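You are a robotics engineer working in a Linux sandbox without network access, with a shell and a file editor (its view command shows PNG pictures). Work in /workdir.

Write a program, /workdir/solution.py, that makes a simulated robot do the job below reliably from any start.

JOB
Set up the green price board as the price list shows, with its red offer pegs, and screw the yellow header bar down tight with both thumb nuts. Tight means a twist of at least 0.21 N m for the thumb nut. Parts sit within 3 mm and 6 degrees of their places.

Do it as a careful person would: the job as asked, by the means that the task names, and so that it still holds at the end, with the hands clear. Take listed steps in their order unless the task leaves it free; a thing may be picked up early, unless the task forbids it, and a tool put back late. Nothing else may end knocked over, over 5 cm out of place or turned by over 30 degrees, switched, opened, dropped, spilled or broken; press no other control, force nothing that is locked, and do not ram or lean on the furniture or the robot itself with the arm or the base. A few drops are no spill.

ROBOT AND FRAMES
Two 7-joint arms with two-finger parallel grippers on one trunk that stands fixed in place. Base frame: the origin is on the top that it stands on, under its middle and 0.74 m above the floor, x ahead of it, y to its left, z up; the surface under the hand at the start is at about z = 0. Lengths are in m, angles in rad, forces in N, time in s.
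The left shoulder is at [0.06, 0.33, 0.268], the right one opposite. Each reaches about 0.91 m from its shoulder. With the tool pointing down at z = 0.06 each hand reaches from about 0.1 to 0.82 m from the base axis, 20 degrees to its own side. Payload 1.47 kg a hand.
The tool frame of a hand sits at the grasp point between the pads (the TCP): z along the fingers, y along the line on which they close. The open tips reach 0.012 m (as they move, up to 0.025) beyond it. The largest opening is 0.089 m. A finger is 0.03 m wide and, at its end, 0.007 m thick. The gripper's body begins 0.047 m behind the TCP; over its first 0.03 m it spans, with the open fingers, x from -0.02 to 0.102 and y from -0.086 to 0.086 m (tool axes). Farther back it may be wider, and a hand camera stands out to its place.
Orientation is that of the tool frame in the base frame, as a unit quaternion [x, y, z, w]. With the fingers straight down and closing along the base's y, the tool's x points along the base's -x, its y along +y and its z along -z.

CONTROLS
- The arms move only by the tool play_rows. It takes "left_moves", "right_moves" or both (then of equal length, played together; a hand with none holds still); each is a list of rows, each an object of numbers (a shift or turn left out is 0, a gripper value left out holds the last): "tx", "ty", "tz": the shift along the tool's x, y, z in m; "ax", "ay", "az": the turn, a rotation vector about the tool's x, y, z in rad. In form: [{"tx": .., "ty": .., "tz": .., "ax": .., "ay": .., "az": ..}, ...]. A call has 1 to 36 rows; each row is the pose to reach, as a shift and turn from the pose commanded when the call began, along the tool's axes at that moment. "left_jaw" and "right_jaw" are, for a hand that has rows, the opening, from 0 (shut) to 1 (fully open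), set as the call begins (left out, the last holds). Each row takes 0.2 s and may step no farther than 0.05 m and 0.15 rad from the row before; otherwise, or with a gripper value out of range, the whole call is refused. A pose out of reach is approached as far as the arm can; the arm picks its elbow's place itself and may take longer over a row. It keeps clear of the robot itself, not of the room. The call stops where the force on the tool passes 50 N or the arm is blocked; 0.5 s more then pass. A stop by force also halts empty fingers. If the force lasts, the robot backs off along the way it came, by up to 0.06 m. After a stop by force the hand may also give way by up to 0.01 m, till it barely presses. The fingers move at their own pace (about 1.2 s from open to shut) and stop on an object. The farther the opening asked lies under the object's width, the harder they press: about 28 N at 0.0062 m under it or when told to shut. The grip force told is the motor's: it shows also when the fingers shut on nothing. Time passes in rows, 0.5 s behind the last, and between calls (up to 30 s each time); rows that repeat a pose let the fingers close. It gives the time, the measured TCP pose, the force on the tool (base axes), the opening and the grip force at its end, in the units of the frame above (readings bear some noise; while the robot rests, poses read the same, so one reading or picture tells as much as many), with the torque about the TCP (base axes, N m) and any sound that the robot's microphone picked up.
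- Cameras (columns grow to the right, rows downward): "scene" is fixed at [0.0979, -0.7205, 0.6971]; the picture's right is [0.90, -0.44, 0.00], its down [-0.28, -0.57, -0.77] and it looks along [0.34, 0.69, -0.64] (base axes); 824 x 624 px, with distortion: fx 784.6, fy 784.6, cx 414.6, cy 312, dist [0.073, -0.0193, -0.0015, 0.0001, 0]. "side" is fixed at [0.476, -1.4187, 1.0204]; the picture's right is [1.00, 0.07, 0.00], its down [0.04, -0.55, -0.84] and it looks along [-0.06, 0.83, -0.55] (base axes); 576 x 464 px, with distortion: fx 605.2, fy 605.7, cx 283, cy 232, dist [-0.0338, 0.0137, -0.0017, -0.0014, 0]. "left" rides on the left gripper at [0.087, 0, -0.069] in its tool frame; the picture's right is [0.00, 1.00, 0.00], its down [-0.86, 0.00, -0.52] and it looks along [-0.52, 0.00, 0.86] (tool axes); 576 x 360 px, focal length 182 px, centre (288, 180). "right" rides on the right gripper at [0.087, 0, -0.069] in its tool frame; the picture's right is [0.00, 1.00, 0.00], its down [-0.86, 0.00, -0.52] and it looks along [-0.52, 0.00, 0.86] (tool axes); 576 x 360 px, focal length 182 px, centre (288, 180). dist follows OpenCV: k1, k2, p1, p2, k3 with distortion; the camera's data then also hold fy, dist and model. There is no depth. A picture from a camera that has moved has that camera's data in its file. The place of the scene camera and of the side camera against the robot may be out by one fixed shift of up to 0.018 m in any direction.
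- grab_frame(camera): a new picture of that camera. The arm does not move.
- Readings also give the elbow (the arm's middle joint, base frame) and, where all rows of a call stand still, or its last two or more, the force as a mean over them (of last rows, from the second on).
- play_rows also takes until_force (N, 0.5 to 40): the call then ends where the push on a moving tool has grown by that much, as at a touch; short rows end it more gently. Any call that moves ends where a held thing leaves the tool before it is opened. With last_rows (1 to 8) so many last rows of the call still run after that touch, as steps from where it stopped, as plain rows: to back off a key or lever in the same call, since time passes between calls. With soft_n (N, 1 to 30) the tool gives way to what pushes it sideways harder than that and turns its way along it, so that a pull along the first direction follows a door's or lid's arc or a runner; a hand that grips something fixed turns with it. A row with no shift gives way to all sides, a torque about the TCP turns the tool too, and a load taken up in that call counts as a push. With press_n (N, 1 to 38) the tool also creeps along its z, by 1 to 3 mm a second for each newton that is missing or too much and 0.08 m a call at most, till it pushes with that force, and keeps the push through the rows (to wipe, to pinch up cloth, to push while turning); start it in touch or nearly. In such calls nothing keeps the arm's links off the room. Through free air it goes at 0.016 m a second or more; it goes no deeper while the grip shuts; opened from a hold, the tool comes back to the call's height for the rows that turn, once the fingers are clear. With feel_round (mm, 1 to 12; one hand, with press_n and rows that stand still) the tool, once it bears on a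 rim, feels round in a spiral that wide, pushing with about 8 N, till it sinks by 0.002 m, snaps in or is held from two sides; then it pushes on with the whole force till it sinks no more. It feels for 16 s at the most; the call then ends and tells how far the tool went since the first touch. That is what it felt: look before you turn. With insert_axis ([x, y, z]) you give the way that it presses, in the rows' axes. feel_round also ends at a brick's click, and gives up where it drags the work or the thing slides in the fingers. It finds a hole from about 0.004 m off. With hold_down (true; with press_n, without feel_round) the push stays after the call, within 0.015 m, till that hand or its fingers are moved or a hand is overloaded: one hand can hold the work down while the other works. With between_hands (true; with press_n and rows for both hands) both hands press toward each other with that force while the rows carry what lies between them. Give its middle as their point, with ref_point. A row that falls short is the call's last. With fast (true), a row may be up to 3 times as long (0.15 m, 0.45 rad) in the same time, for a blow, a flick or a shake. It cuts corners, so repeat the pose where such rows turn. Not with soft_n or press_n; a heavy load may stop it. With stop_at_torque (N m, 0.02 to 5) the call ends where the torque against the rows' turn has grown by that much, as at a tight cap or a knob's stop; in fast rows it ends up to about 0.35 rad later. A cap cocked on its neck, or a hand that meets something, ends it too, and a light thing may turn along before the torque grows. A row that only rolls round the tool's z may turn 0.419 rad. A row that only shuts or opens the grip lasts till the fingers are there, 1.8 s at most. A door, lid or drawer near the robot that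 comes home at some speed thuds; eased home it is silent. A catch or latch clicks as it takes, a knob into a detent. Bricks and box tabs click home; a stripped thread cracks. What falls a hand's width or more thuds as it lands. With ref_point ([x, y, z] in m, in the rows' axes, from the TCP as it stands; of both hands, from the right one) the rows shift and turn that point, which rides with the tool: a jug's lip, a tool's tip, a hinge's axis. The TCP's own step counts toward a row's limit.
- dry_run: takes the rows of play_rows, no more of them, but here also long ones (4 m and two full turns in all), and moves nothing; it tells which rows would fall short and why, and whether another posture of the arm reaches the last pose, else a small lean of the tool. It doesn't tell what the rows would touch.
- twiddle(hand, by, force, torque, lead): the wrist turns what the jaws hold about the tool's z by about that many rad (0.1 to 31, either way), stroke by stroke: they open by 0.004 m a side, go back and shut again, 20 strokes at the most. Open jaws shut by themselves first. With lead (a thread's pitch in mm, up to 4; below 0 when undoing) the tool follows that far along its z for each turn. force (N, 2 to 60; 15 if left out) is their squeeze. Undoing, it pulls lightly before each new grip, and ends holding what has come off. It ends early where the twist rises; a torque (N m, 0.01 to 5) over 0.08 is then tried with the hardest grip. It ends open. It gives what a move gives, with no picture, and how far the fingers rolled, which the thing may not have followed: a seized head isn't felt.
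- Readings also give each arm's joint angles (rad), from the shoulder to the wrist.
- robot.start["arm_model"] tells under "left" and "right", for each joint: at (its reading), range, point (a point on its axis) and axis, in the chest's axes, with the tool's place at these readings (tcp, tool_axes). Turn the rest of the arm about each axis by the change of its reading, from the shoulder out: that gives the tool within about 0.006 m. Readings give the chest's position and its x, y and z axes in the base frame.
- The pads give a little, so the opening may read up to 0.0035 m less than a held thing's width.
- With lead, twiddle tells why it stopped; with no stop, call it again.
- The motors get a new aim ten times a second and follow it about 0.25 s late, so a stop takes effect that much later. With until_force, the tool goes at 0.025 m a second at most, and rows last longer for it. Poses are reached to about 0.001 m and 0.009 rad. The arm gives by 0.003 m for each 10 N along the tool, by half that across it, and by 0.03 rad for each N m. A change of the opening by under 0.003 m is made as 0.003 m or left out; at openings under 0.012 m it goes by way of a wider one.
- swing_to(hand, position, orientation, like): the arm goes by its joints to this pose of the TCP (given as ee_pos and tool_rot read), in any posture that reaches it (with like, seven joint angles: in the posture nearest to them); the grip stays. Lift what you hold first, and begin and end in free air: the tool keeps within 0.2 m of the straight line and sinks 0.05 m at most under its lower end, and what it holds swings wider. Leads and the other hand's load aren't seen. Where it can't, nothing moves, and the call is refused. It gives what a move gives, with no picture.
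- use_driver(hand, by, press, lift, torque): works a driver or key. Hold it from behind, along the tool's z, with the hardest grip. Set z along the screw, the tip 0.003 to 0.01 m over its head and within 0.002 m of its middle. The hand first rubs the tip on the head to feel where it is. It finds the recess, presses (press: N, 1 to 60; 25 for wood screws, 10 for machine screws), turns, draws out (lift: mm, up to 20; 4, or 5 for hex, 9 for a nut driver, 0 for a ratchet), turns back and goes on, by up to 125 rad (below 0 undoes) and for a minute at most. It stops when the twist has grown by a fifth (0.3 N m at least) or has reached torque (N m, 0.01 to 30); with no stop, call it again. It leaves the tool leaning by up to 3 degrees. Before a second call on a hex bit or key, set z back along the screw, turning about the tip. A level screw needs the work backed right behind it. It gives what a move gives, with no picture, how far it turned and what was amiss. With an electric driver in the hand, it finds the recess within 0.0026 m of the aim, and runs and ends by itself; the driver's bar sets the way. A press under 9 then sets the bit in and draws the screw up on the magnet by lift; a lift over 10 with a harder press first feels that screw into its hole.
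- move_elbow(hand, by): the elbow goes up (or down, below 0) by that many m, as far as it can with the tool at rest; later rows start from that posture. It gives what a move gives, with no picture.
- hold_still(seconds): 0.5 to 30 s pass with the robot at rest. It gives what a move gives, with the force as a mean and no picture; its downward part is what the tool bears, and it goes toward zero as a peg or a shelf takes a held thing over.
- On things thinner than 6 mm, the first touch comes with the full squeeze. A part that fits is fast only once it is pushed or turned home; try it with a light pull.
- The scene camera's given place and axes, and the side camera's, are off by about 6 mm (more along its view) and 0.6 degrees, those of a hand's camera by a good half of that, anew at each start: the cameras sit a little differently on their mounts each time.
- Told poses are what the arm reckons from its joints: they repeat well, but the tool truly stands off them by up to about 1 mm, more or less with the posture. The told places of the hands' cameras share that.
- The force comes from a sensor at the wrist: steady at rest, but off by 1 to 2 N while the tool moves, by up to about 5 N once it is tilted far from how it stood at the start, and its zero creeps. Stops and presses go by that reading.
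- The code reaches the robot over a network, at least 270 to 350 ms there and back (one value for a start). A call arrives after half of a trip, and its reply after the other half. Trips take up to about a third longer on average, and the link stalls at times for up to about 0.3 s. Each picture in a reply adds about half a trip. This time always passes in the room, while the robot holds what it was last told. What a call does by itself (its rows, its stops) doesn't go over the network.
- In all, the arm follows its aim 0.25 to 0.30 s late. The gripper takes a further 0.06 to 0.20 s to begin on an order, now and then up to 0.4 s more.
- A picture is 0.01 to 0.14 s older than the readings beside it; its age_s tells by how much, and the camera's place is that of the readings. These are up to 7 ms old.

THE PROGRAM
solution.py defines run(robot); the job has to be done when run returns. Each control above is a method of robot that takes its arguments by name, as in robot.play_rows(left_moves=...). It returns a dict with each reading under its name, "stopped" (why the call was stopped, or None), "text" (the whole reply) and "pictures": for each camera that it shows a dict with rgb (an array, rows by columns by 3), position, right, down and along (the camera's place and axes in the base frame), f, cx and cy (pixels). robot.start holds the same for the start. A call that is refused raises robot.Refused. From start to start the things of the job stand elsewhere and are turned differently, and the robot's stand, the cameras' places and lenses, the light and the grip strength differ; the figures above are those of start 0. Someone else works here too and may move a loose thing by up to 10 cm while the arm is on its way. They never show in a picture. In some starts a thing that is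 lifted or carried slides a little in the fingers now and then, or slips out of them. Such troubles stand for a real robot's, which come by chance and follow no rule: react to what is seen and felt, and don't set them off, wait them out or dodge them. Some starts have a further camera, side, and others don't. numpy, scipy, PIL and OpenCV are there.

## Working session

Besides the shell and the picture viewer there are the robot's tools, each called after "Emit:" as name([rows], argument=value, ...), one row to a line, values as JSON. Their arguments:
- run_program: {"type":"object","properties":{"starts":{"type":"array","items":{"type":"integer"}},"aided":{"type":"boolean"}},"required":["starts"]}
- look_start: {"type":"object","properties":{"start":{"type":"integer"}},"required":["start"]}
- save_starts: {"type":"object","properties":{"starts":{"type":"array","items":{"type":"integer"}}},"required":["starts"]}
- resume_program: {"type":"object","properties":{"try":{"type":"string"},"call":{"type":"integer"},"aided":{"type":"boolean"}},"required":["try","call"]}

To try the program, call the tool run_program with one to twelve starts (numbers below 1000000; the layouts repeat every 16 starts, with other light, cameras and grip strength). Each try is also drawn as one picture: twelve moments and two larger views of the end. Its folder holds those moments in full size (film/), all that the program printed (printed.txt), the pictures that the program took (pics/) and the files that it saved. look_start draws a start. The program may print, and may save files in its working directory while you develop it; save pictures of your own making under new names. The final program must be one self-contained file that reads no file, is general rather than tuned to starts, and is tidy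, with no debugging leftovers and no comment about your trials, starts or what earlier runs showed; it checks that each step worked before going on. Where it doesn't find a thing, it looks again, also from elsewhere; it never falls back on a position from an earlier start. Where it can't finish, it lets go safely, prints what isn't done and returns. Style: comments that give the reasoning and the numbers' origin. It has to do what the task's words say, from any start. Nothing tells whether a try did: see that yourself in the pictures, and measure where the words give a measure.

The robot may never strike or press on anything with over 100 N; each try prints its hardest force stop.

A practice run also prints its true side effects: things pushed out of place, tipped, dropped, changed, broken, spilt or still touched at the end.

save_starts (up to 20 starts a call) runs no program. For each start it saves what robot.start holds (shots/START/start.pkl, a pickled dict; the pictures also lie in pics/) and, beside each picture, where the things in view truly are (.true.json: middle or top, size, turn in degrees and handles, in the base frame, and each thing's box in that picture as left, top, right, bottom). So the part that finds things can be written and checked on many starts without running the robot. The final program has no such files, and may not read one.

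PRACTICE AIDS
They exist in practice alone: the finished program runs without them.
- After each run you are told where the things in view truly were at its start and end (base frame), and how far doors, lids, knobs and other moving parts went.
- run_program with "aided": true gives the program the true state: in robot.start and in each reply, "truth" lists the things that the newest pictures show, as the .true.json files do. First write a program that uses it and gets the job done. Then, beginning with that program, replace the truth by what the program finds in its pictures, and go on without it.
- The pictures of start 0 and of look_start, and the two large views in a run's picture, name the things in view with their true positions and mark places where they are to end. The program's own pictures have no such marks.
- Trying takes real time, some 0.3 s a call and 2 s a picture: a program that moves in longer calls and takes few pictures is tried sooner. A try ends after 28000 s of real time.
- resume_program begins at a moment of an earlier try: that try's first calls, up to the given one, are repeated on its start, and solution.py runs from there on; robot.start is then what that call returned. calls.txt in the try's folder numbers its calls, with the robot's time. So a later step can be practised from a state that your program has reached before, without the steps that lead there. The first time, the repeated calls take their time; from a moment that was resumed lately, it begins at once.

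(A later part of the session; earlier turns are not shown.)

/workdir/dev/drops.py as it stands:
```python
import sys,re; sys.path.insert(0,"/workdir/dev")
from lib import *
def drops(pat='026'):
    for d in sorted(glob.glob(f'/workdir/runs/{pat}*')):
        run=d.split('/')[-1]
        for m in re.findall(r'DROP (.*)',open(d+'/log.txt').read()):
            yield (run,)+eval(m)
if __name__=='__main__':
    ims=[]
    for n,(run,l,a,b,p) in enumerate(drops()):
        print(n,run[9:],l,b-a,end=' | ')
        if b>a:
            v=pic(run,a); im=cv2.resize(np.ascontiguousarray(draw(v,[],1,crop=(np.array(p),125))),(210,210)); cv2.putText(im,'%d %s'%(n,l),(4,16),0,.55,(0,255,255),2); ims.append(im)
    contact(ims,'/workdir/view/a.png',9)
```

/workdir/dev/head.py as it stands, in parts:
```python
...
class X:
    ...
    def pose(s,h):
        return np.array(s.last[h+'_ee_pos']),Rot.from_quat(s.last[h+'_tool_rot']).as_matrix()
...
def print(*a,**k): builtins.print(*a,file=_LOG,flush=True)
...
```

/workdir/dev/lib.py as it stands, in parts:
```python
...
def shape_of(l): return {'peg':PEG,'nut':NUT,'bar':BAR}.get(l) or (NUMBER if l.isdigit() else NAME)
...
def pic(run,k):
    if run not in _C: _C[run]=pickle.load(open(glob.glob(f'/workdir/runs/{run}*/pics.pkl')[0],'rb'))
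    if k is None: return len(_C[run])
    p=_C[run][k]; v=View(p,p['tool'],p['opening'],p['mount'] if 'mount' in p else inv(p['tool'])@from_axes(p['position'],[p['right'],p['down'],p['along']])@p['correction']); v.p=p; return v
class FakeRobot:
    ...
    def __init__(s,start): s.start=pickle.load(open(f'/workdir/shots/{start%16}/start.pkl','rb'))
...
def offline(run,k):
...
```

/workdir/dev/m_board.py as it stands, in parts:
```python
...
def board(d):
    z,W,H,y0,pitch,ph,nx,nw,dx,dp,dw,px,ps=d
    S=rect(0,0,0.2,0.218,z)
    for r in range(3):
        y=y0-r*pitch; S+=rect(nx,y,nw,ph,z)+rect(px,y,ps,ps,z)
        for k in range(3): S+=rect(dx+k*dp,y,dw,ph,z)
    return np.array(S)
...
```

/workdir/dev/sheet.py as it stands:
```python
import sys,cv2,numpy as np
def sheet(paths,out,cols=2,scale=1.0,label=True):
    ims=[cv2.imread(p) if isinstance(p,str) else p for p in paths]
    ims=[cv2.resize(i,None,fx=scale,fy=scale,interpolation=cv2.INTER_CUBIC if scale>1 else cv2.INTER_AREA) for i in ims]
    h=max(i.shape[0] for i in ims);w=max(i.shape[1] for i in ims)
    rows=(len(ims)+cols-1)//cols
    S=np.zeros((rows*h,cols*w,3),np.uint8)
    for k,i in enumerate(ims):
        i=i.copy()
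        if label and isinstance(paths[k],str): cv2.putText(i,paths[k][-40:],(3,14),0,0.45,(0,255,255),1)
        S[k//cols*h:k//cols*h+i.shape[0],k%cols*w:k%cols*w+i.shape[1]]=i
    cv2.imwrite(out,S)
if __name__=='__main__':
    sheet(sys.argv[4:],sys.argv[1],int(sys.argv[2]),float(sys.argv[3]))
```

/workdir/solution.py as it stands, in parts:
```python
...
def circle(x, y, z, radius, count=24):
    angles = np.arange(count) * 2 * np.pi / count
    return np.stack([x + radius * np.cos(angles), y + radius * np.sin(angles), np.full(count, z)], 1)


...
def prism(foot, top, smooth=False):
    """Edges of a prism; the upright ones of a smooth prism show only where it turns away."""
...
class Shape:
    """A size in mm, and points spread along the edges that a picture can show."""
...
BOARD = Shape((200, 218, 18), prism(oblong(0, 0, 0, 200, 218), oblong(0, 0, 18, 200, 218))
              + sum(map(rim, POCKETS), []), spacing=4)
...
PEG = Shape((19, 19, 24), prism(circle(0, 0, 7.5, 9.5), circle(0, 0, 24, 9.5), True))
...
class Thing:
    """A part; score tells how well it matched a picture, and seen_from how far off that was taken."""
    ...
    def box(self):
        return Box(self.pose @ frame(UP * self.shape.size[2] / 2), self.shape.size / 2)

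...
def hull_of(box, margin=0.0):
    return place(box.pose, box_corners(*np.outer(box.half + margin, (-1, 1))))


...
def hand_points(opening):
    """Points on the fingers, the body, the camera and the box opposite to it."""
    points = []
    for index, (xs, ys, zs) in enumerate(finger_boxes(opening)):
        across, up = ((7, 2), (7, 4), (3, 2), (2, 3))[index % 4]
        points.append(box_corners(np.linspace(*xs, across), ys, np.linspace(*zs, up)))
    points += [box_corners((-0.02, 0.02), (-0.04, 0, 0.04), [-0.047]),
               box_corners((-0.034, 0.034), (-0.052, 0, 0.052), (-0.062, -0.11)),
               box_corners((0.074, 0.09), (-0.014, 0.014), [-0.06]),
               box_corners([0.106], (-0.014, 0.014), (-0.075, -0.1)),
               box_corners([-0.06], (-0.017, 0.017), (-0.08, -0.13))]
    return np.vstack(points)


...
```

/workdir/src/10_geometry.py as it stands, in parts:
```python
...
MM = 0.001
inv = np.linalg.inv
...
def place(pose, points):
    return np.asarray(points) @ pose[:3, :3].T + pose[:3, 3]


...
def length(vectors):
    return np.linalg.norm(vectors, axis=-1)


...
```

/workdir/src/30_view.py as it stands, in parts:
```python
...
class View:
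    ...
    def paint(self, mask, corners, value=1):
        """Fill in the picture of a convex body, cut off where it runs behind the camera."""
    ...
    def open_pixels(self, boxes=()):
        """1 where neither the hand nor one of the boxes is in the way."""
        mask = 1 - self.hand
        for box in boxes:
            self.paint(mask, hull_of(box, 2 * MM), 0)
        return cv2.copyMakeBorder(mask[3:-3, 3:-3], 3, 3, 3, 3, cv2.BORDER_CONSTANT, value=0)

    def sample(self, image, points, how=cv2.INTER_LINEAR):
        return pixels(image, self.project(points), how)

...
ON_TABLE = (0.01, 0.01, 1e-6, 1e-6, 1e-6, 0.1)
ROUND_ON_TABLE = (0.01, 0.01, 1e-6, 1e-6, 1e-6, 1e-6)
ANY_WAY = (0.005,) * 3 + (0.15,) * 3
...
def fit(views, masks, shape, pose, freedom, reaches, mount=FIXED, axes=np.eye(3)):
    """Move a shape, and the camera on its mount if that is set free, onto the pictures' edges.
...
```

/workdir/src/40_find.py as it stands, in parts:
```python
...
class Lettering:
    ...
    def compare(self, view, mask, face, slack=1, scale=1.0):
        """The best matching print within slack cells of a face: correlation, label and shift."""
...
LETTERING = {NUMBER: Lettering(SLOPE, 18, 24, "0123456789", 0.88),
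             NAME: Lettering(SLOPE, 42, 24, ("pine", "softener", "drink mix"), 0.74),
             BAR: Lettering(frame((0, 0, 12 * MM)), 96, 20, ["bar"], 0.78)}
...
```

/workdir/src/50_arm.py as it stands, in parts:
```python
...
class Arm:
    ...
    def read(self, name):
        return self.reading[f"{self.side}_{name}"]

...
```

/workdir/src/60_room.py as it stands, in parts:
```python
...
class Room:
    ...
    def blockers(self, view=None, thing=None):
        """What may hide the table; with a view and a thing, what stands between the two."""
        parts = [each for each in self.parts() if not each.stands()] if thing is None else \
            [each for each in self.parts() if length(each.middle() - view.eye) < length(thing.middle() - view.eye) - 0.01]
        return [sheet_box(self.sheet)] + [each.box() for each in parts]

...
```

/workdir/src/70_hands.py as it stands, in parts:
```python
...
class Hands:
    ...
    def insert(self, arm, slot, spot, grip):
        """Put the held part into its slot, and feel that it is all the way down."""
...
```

View /workdir/view/a.png

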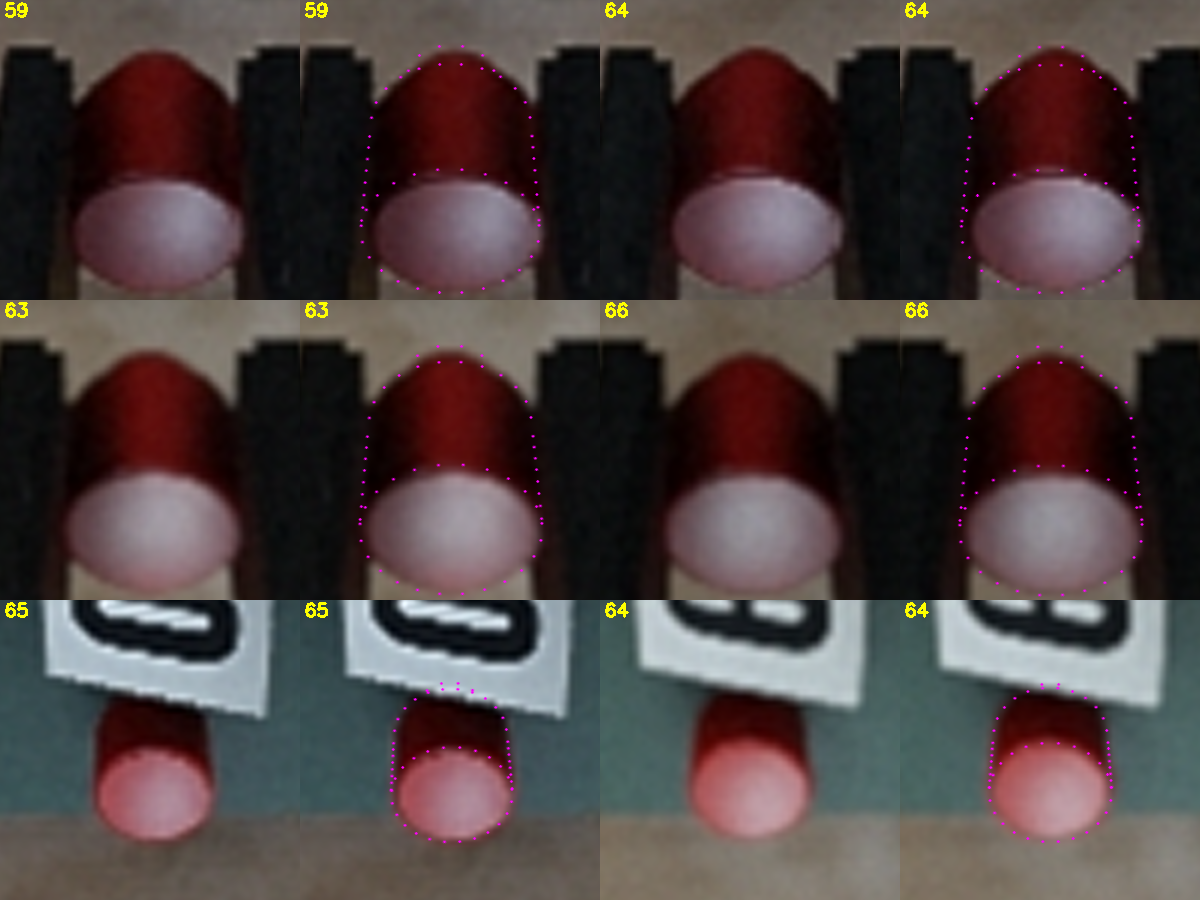

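```bash
cd /workdir; for d in runs/02[3-6]*; do grep -h -B1 -A1 "SLID" $d/log.txt | grep -v "^--" | grep -v SLID | cut -c1-150 | head -8 | sed "s|^|${d:5} |"; done; python dev/t_hold.py 0 1 2 3 4 5 7 9 pine softener "drink mix" | cut -c1-170 | awk 'NR%2==0 || /True/'
```

```text
025_start21   in hand [-0.   0.4  0. ] 0.73 free [-0.2  0.5  1.7] [0.  6.3 0. ] 0.85
025_start21   press [0.2, 0.3, 1.4, -0.0] [-2.7 -0.9 -5.9]
025_start21   in hand [0.2 0.8 0. ] 0.69 free [0.2 0.5 1.8] [ 0.8  6.6 -0.2] 0.90
025_start21   press [-0.0, 0.3, 1.6, -0.1] [-2.1 -1.1 -5.2]
025_start21   in hand [0.8 0.2 0. ] 0.78 free [-1.3  0.1  1. ] [ 0.4 -3.   0. ] 0.91
025_start21   press [-0.7, 0.0, 1.2, -0.3] [-2.1  1.2 -4.5]
025_start23   in hand [ 0.9 -0.3  0. ] 0.72 free [-0.9  0.   2.6] [ 0.  -1.2 -0.1] 0.93
025_start23   press [-0.1, -0.3, -0.1, -0.3] [-0.8  0.2 -1.4]
025_start23   in hand [-0.6 -0.   0. ] 0.65 free [-0.8  0.1  2.8] [-0.3  5.3 -0. ] 0.77
025_start23   press [-0.2, 0.3, 2.5, 0.1] [-2.6 -2.7 -6.4]
025_start23   in hand [-1.1  0.1  0. ] 0.50 free [-1.8 -0.   3.6] [ 0.4  6.2 -0. ] 0.88
025_start23   press [-0.2, 0.9, -3.9, 0.1] [-0.8 -1.  -3.9]
026_start22   in hand [1.5 0.6 0. ] 0.66 free [-0.9 -0.2  3.2] [ 0.1 -0.9  0. ] 0.96
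026_start22   press [-0.9, -0.5, 0.5, 0.1] [-1.4  1.  -5.6]
026_start22   in hand [1.6 0.3 0. ] 0.65 free [-0.8  0.3  3.4] [ 0.1 -0.8  0. ] 0.98
026_start22   press [0.1, -0.3, -0.1, 0.1] [-0.9  1.5 -6.8]
024_start40 20 7 flat 0.51 [1.2 0.7 0. ] 0.94 [-1.3 -0.1  3.5] [ 0.1 -0.9  0.2] 99 press [0.2, 0.9, -10.7, -0.1] False
024_start40 22 7 flat 0.64 [-0.5 -0.1  0. ] 0.91 [-4.6 -1.1  3.7] [-0.  -0.7  2. ] 99 press [1.2, 1.1, -10.5, -0.0] False
025_start21 15 3 flat 0.93 [-0.7  0.4 -0. ] 0.98 [-0.8  0.3 -0.3] [ 0.1 -0.4 -0.2] 99 press [0.1, -0.7, -0.1, -0.1] False
025_start21 21 4 flat 0.77 [-0.8  0.8  0. ] 0.94 [-1.4  0.7  0.1] [-0.  -1.7 -0.3] 99 press [0.5, 0.3, -0.4, -0.2] False
025_start21 27 1 flat 0.81 [-0.3  0.4  0. ] 0.93 [-0.6  0.4 -0.3] [ 0.1 -0.9 -0.1] 99 press [0.2, -0.0, 0.0, -0.1] False
025_start21 33 7 flat 0.75 [-0.4  0.4  0. ] 0.95 [-1.1  0.4  0. ] [ 0.1 -0.9 -0.2] 99 press [0.3, -0.1, -0.2, -0.2] False
025_start21 39 drink mix flat 0.92 [-0.8  0.3  0. ] 0.91 [ 0.3  0.3 -1.4] [ 0.1 -0.1 -0.1] 129 press [0.2, 0.1, 0.2, -0.3] False
025_start21 53 softener flat 0.74 [-0.3  0.6  0. ] 0.85 [ 0.3  0.6 -0.7] [ 0.1 -1.2 -0.1] 129 press [0.5, 0.2, 0.2, 0.3] False
025_start23 15 3 flat 0.87 [-0.5 -0.3  0. ] 0.97 [-0.8 -0.3 -0.2] [ 0.1 -0.7 -0. ] 99 press [-0.4, -0.2, 0.3, -0.1] False
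025_start23 21 pine flat 0.88 [-0.4 -0.3  0. ] 0.96 [ 0.2 -0.2 -0.8] [-0.1  0.  -0. ] 129 press [0.9, -0.4, 0.2, -0.1] False
025_start23 30 9 flat 0.99 [-0.4 -0.2 -0. ] 0.98 [-0.5 -0.3 -0.4] [ 0.1 -0.5  0.1] 99 press [-0.1, 0.0, 0.3, 0.3] False
025_start23 36 7 flat 0.77 [-0.6 -0.3 -0. ] 0.94 [-1.3 -0.3  0.2] [ 0.  -0.7 -0.1] 99 press [-0.3, -0.3, 0.3, -0.3] False
025_start23 39 0 flat 0.74 [ 1.  -0.5 -0. ] 0.93 [-0.9 -0.2  2.8] [ 0.  -1.2 -0. ] 99 press [-0.1, -0.3, -0.1, -0.3] True
025_start23 42 softener flat 0.72 [-0.3 -0.2 -0. ] 0.91 [-0.5 -0.2 -0.2] [-0.1 -0.7 -0.3] 129 press [1.5, -0.8, -35.5, 0.2] False
025_start23 48 softener flat 0.93 [-0.4  0.  -0. ] 0.89 [ 0.   0.  -0.9] [-0.1 -0.5 -0.3] 129 press [-0.7, -0.9, -29.0, -0.2] False
025_start23 54 softener flat 0.78 [-0.2 -0.2 -0. ] 0.93 [-0.1 -0.3 -0.5] [-0.  -0.5 -0.1] 129 press [0.8, -0.3, -29.2, 0.2] False
026_start17 17 pine flat 0.90 [-0.6 -0.   0. ] 0.91 [ 0.  -0.1 -0.8] [-0.  -0.1 -0.3] 129 press [0.2, -0.4, -0.2, -0.2] False
026_start17 23 4 flat 0.94 [-0.6 -0.1 -0. ] 0.98 [-0.4 -0.1 -0.4] [ 0.1 -0.1 -0.3] 99 press [-0.1, -0.2, -0.1, 0.1] False
026_start17 29 3 flat 0.96 [-0.9 -0.1  0. ] 0.98 [-0.4 -0.1 -0.6] [ 0.1  0.1 -0.1] 99 press [-0.3, -0.8, 0.2, 0.2] False
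026_start18 18 0 flat 0.91 [-0.7 -0.3  0. ] 0.92 [-0.4 -0.2 -0.9] [-0.1 -0.9 -0. ] 99 press [-0.0, 0.2, -0.4, -0.0] False
026_start18 24 4 flat 0.90 [-0.9 -0.2  0. ] 0.93 [-0.6 -0.1 -0.7] [-0.1 -0.4 -0. ] 99 press [-0.2, 0.6, -5.2, -0.2] False
026_start19 17 7 flat 0.93 [-0.2 -0.2  0. ] 1.00 [-0.2 -0.2 -0.7] [ 0.  -0.9 -0.2] 99 press [-0.3, -0.5, 0.1, -0.1] False
026_start19 24 4 flat 1.00 [-0.3 -0.2 -0. ] 0.97 [-0.1 -0.2 -0.8] [ 0.1 -1.  -0. ] 99 press [0.0, -0.2, -0.1, 0.1] False
026_start20 17 pine flat 0.81 [-0.6 -0.5 -0. ] 0.84 [ 0.1 -0.4 -1. ] [-0.  -0.3 -0.5] 129 press [0.2, -0.6, 0.4, -0.3] False
026_start20 23 1 flat 0.86 [-0.5 -0.4  0. ] 0.98 [-0.9 -0.4 -0.2] [ 0.1 -0.9 -0.2] 99 press [0.3, -0.5, 0.1, 0.2] False
026_start22 15 3 flat 0.95 [ 0.3  0.7 -0. ] 1.00 [-0.   0.6 -0.2] [ 0.1 -0.9 -0.1] 99 press [0.7, -0.5, -0.2, 0.2] False
026_start22 21 4 flat 0.62 [2.3 0.3 0. ] 0.96 [-0.3  0.6  2.1] [ 0.1 -1.2 -0.1] 99 press [-0.9, -0.5, 0.5, 0.1] True
026_start22 27 7 flat 0.56 [ 2.2  0.3 -0. ] 0.99 [-0.5  0.6  2.5] [ 0.1 -1.1 -0. ] 99 press [0.1, -0.3, -0.1, 0.1] True
026_start25 22 4 flat 1.00 [-0.2  0.1 -0. ] 0.97 [-0.1  0.1 -0.6] [ 0.1 -0.4 -0.1] 99 press [0.1, -0.7, 0.3, 0.1] False
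026_start25 28 drink mix flat 0.79 [-0.3  0.   0. ] 0.91 [-0.4 -0.1  0.1] [-0.1 -0.5 -0.4] 129 press [0.4, -0.1, -0.1, 0.0] False
026_start26 20 2 flat 0.83 [-0.4  0.1 -0. ] 0.97 [-0.9  0.1 -0.1] [ 0.1 -1.1  0.1] 99 press [-0.1, 0.1, 0.1, 0.0] False
026_start26 26 3 flat 0.87 [-0.1  0.1 -0. ] 0.97 [-0.6  0.1  0.1] [ 0.1 -0.7 -0.2] 99 press [0.5, -1.0, 0.1, 0.2] False
026_start27 16 pine flat 0.85 [-0.7  0.1  0. ] 0.91 [ 0.   0.3 -1.8] [-0.  -1.5 -0.5] 129 press [-0.3, 0.2, 0.0, -0.0] False
026_start27 23 1 flat 0.93 [-0.6  0.1  0. ] 0.97 [-0.8  0.2 -0.3] [-0.  -0.8 -0. ] 99 press [-0.0, -0.2, 0.1, -0.3] False
```

```bash
cd /workdir; cat > dev/t_peg.py <<'E'
import sys,re; sys.path.insert(0,'/workdir/dev')
from lib import *
def knob(wt,wb,h,sw,sh):
    k=Knob(wb,h,sw,sh); head=prism(circle(0,0,sh,wb/2),circle(0,0,h,wt/2),True); stem=prism(*(circle(0,0,z,sw/2,12) for z in (0,sh)),True)
    Shape.__init__(k,(wb,wb,h),head+stem[1::3]+stem[2::3]); return k
cases=[]
for d in sorted(glob.glob('/workdir/runs/02[3-6]*')):
  run=d.split('/')[-1]
  try: n=pic(run,None)
  except Exception: continue
  for k in range(10,n):
    v=pic(run,k); p=v.p
    if p['held'] and p['held'][0]=='peg':
        T=v.tool@p['held'][1]; m=v.open_pixels(); v.paint(m,hull_of(Thing(None,PEG,T).box(),10*MM)); cases.append((1,v,m,T))
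    for l,T in p['loose']:
        if l=='peg' and length(T[:3,3]-v.eye)<0.22 and v.sample(v.open_pixels(),T[:3,3],0) and fit([v],[v.open_pixels()],PEG,T,ROUND_ON_TABLE,(3,2,1.2)).support>.6: cases.append((0,v,v.open_pixels(),T))
H=np.array([c[0] for c in cases])>0; print(H.sum(),(~H).sum())
def ev(*a):
    k=knob(*a); s=np.array([fit([v],[m],k,T,ROUND_ON_TABLE,(3,2,1.2)).support for _,v,m,T in cases])
    z=[(lambda f:((inv(v.tool)@f.pose-inv(v.tool)@T)[[0,2],3]*1000).round(1).tolist()+[round(f.support,2)])(fit([v],[m],k,T,(0.01,0.001,0.01,1e-6,1e-6,1e-6),(4,3,2,1.2),axes=v.tool[:3,:3])) for h,v,m,T in cases if h]
    print(a,'held %.2f table %.2f'%(s[H].mean(),s[~H].mean()),np.array(z).tolist())
for a in [(18.7,18.7,24,11.2,8),(18,18.7,24,11.2,8),(17.6,18.7,24,11.2,8),(18,18,24,11.2,8),(17.6,18,24,11.2,8),(18,18.4,23.6,11.2,8),(18,18.4,24,11.2,7),(18,18.4,24,10,7),(18,18.4,24,12,7)]: ev(*a)
E
python dev/t_peg.py
```

```text
4 59
(18.7, 18.7, 24, 11.2, 8) held 0.64 table 0.84 [[-0.7, 1.1, 0.66], [-0.7, 1.4, 0.67], [-2.2, 1.8, 0.59], [-2.4, 1.9, 0.57]]
(18, 18.7, 24, 11.2, 8) held 0.77 table 0.88 [[-0.6, 0.0, 0.67], [0.1, -0.1, 0.67], [-1.1, 0.5, 0.8], [-1.7, 0.8, 0.79]]
(17.6, 18.7, 24, 11.2, 8) held 0.77 table 0.85 [[0.4, -1.0, 0.72], [1.2, -1.2, 0.67], [-0.1, -0.5, 0.86], [-1.0, 0.3, 0.75]]
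(18, 18, 24, 11.2, 8) held 0.61 table 0.86 [[1.5, -1.5, 0.59], [0.8, -0.5, 0.52], [-0.5, 0.0, 0.69], [-0.3, -0.3, 0.69]]
(17.6, 18, 24, 11.2, 8) held 0.62 table 0.84 [[1.3, -1.6, 0.53], [2.0, -1.8, 0.57], [1.2, -1.6, 0.72], [0.7, -1.4, 0.71]]
(18, 18.4, 23.6, 11.2, 8) held 0.67 table 0.87 [[0.5, -1.2, 0.64], [0.8, -0.8, 0.7], [-0.5, -0.4, 0.7], [-0.9, -0.2, 0.68]]
(18, 18.4, 24, 11.2, 7) held 0.76 table 0.88 [[-0.7, 0.1, 0.68], [-0.4, 0.2, 0.66], [-1.2, 0.6, 0.8], [-1.4, 0.6, 0.75]]
(18, 18.4, 24, 10, 7) held 0.74 table 0.88 [[0.2, -0.5, 0.7], [0.3, -0.3, 0.64], [-0.5, 0.0, 0.79], [-0.9, 0.2, 0.75]]
(18, 18.4, 24, 12, 7) held 0.70 table 0.87 [[-0.9, 0.2, 0.62], [-0.5, 0.3, 0.66], [-1.4, 0.8, 0.8], [-1.5, 0.6, 0.75]]
```

```bash
cd /workdir; python - <<'E'
import re
p='src/20_things.py'; s=open(p).read()
s=s.replace('''    def __init__(self, width, height, stem_width, stem_height, marks=()):
        self.radius, self.neck = width / 2 * MM, stem_height * MM
        head = prism(circle(0, 0, stem_height, width / 2), circle(0, 0, height, width / 2), True)
''','''    def __init__(self, width, top_width, height, stem_width, stem_height, marks=()):
        self.radius, self.neck = width / 2 * MM, stem_height * MM
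        head = prism(circle(0, 0, stem_height, width / 2), circle(0, 0, height, top_width / 2), True)
''')
s=s.replace("PEG = Knob(18.7, 24, 11.2, 8)","PEG = Knob(18.7, 18, 24, 11.2, 8)").replace("NUT = Knob(27.4, 16,","NUT = Knob(27.4, 27.4, 16,")
s=s.replace("across, up = ((7, 2), (7, 4), (3, 2), (2, 3))[index % 4]","across, up = ((11, 2), (11, 4), (3, 2), (2, 3))[index % 4]")
open(p,'w').write(s)
E
cat > dev/t_lid.py <<'E'
import sys; sys.path.insert(0,"/workdir/dev")
from drops import *
D=list(drops()); RR={}
for n,(run,l,a,b,p) in enumerate(D):
    if b-a<3: continue
    vs=[pic(run,k) for k in range(a,b)]; P=vs[0].p; B=P['board']
    if length(np.array(p)-B[:3,3])>0.09: continue
    if run not in RR: RR[run]=offline(run,5).room
    R=RR[run]; R.board=B; R.loose=[]; R.mounted=[Thing(x,shape_of(x),T) for x,T in P['mounted']]
    f=fit(vs,[v.open_pixels(R.blockers()) for v in vs],BOARD,B,ON_TABLE,(3,2,1.2)); R.board=f.pose
    out=[]
    for t in R.mounted:
        t=Thing(t.label,t.shape,R.board@t.pose); ms=[v.open_pixels(R.blockers(v,t)) for v in vs]
        g=fit(vs,ms,LIDS[t.shape],t.pose,ANY_WAY,(4,3,2,1.2)); pts=LIDS[t.shape].points
        d=length(place(g.pose,pts)-place(t.pose,pts)).max(); L=LETTERING[t.shape]
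        sc=max((L.compare(v,m,g.pose@L.face,2) for v,m in zip(vs,ms)),key=lambda x:x[0])
        out.append('%s s%.2f n%d d%.1f %s%.2f'%(t.label[:4],g.support,g.count,d*1000,'' if sc[1]==t.label else '!'+str(sc[1]),sc[0]))
    print(n,len(vs),'B%.2f'%f.support,' | '.join(out))
E
python dev/t_lid.py
```

```text
Traceback (most recent call last):
  File "/workdir/dev/t_lid.py", line 8, in <module>
    if run not in RR: RR[run]=offline(run,5).room
                              ~~~~~~~^^^^^^^
  File "/workdir/dev/lib.py", line 79, in offline
    R.carve(v)
    ~~~~~~~^^^
  File "sol", line 1151, in carve
  File "sol", line 249, in sheet_box
ValueError: matmul: Input operand 0 does not have enough dimensions (has 0, gufunc core with signature (n?,k),(k,m?)->(n?,m?) requires 1)
```

```bash
cd /workdir; sed -i 's/offline(run,5)/offline(run,14)/' dev/t_lid.py; python dev/t_lid.py
```

```text
1 5 B0.95 pine s0.94 n417 d0.9 0.92 | 1 s0.89 n290 d0.9 0.95 | 4 s0.97 n218 d1.2 0.99 | 1 s0.95 n283 d0.7 0.98 | 3 s0.51 n254 d4.7 !50.36
3 6 B0.89 pine s0.97 n398 d1.0 0.92 | 1 s0.80 n348 d1.0 0.91 | 4 s0.53 n329 d3.8 0.46 | 1 s0.97 n344 d0.6 0.98 | 3 s0.52 n317 d4.8 0.67
5 6 B0.89 pine s0.94 n349 d0.8 0.94 | 1 s0.79 n313 d1.0 0.88 | 4 s0.49 n336 d3.4 0.38 | 1 s0.95 n322 d0.9 0.98 | 3 s0.52 n266 d4.3 !50.49
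8 5 B0.91 7 s0.83 n275 d1.3 0.99 | 0 s0.79 n290 d1.4 0.99 | 1 s0.80 n290 d1.3 0.99 | 4 s0.81 n283 d1.0 0.98 | 1 s0.81 n193 d1.4 0.99
9 4 B0.89 7 s0.82 n232 d2.1 0.99 | 0 s0.88 n201 d1.5 0.98 | 1 s0.86 n232 d1.7 0.98 | 4 s0.79 n232 d1.6 0.99 | 1 s0.80 n214 d2.1 0.99
10 4 B0.91 7 s0.78 n232 d1.3 0.99 | 0 s0.80 n232 d1.4 0.99 | 1 s0.90 n232 d1.6 0.99 | 4 s0.85 n202 d0.8 0.98 | 1 s0.77 n202 d1.6 0.99
12 6 B0.87 7 s0.88 n334 d1.0 0.99 | 3 s0.94 n290 d1.0 0.98 | 4 s0.90 n253 d1.0 0.98
14 6 B0.84 7 s0.87 n348 d1.2 0.99 | 3 s0.93 n273 d1.3 0.98 | 4 s0.89 n309 d1.0 0.98
21 6 B0.89 pine s0.92 n528 d0.9 0.95 | 9 s0.94 n311 d1.0 0.99 | 1 s0.89 n336 d1.2 0.98 | 7 s0.85 n308 d1.4 0.98
31 5 B0.94 3 s0.72 n290 d0.5 0.81 | 1 s0.96 n290 d0.7 0.98 | 4 s0.62 n272 d2.5 0.88 | 1 s0.81 n290 d0.6 0.88 | 7 s0.61 n269 d3.5 0.69
34 5 B0.98 1 s1.00 n236 d0.7 0.97 | 4 s0.99 n157 d1.1 0.95 | 3 s0.98 n220 d0.9 0.96 | drin s0.89 n323 d0.7 0.92
36 6 B0.88 1 s0.90 n303 d1.5 0.98 | 4 s0.91 n348 d1.2 0.98 | 3 s0.89 n293 d1.2 0.97 | drin s0.96 n381 d0.7 0.96
38 6 B0.96 9 s0.94 n287 d0.7 0.98 | 2 s0.94 n346 d0.7 0.97 | 1 s0.98 n348 d0.7 0.99 | 3 s0.97 n316 d0.7 0.98 | 4 s0.97 n283 d0.6 0.99
40 6 B0.91 9 s0.87 n297 d1.2 0.97 | 2 s0.91 n296 d1.0 0.98 | 1 s0.65 n348 d2.6 0.78 | 3 s0.76 n334 d1.2 0.90 | 4 s0.78 n310 d0.9 0.94
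48 5 B0.94 pine s1.00 n398 d0.8 0.90 | 5 s0.97 n280 d0.6 0.98 | 1 s1.00 n288 d0.7 0.98 | drin s0.99 n299 d0.8 0.86
```

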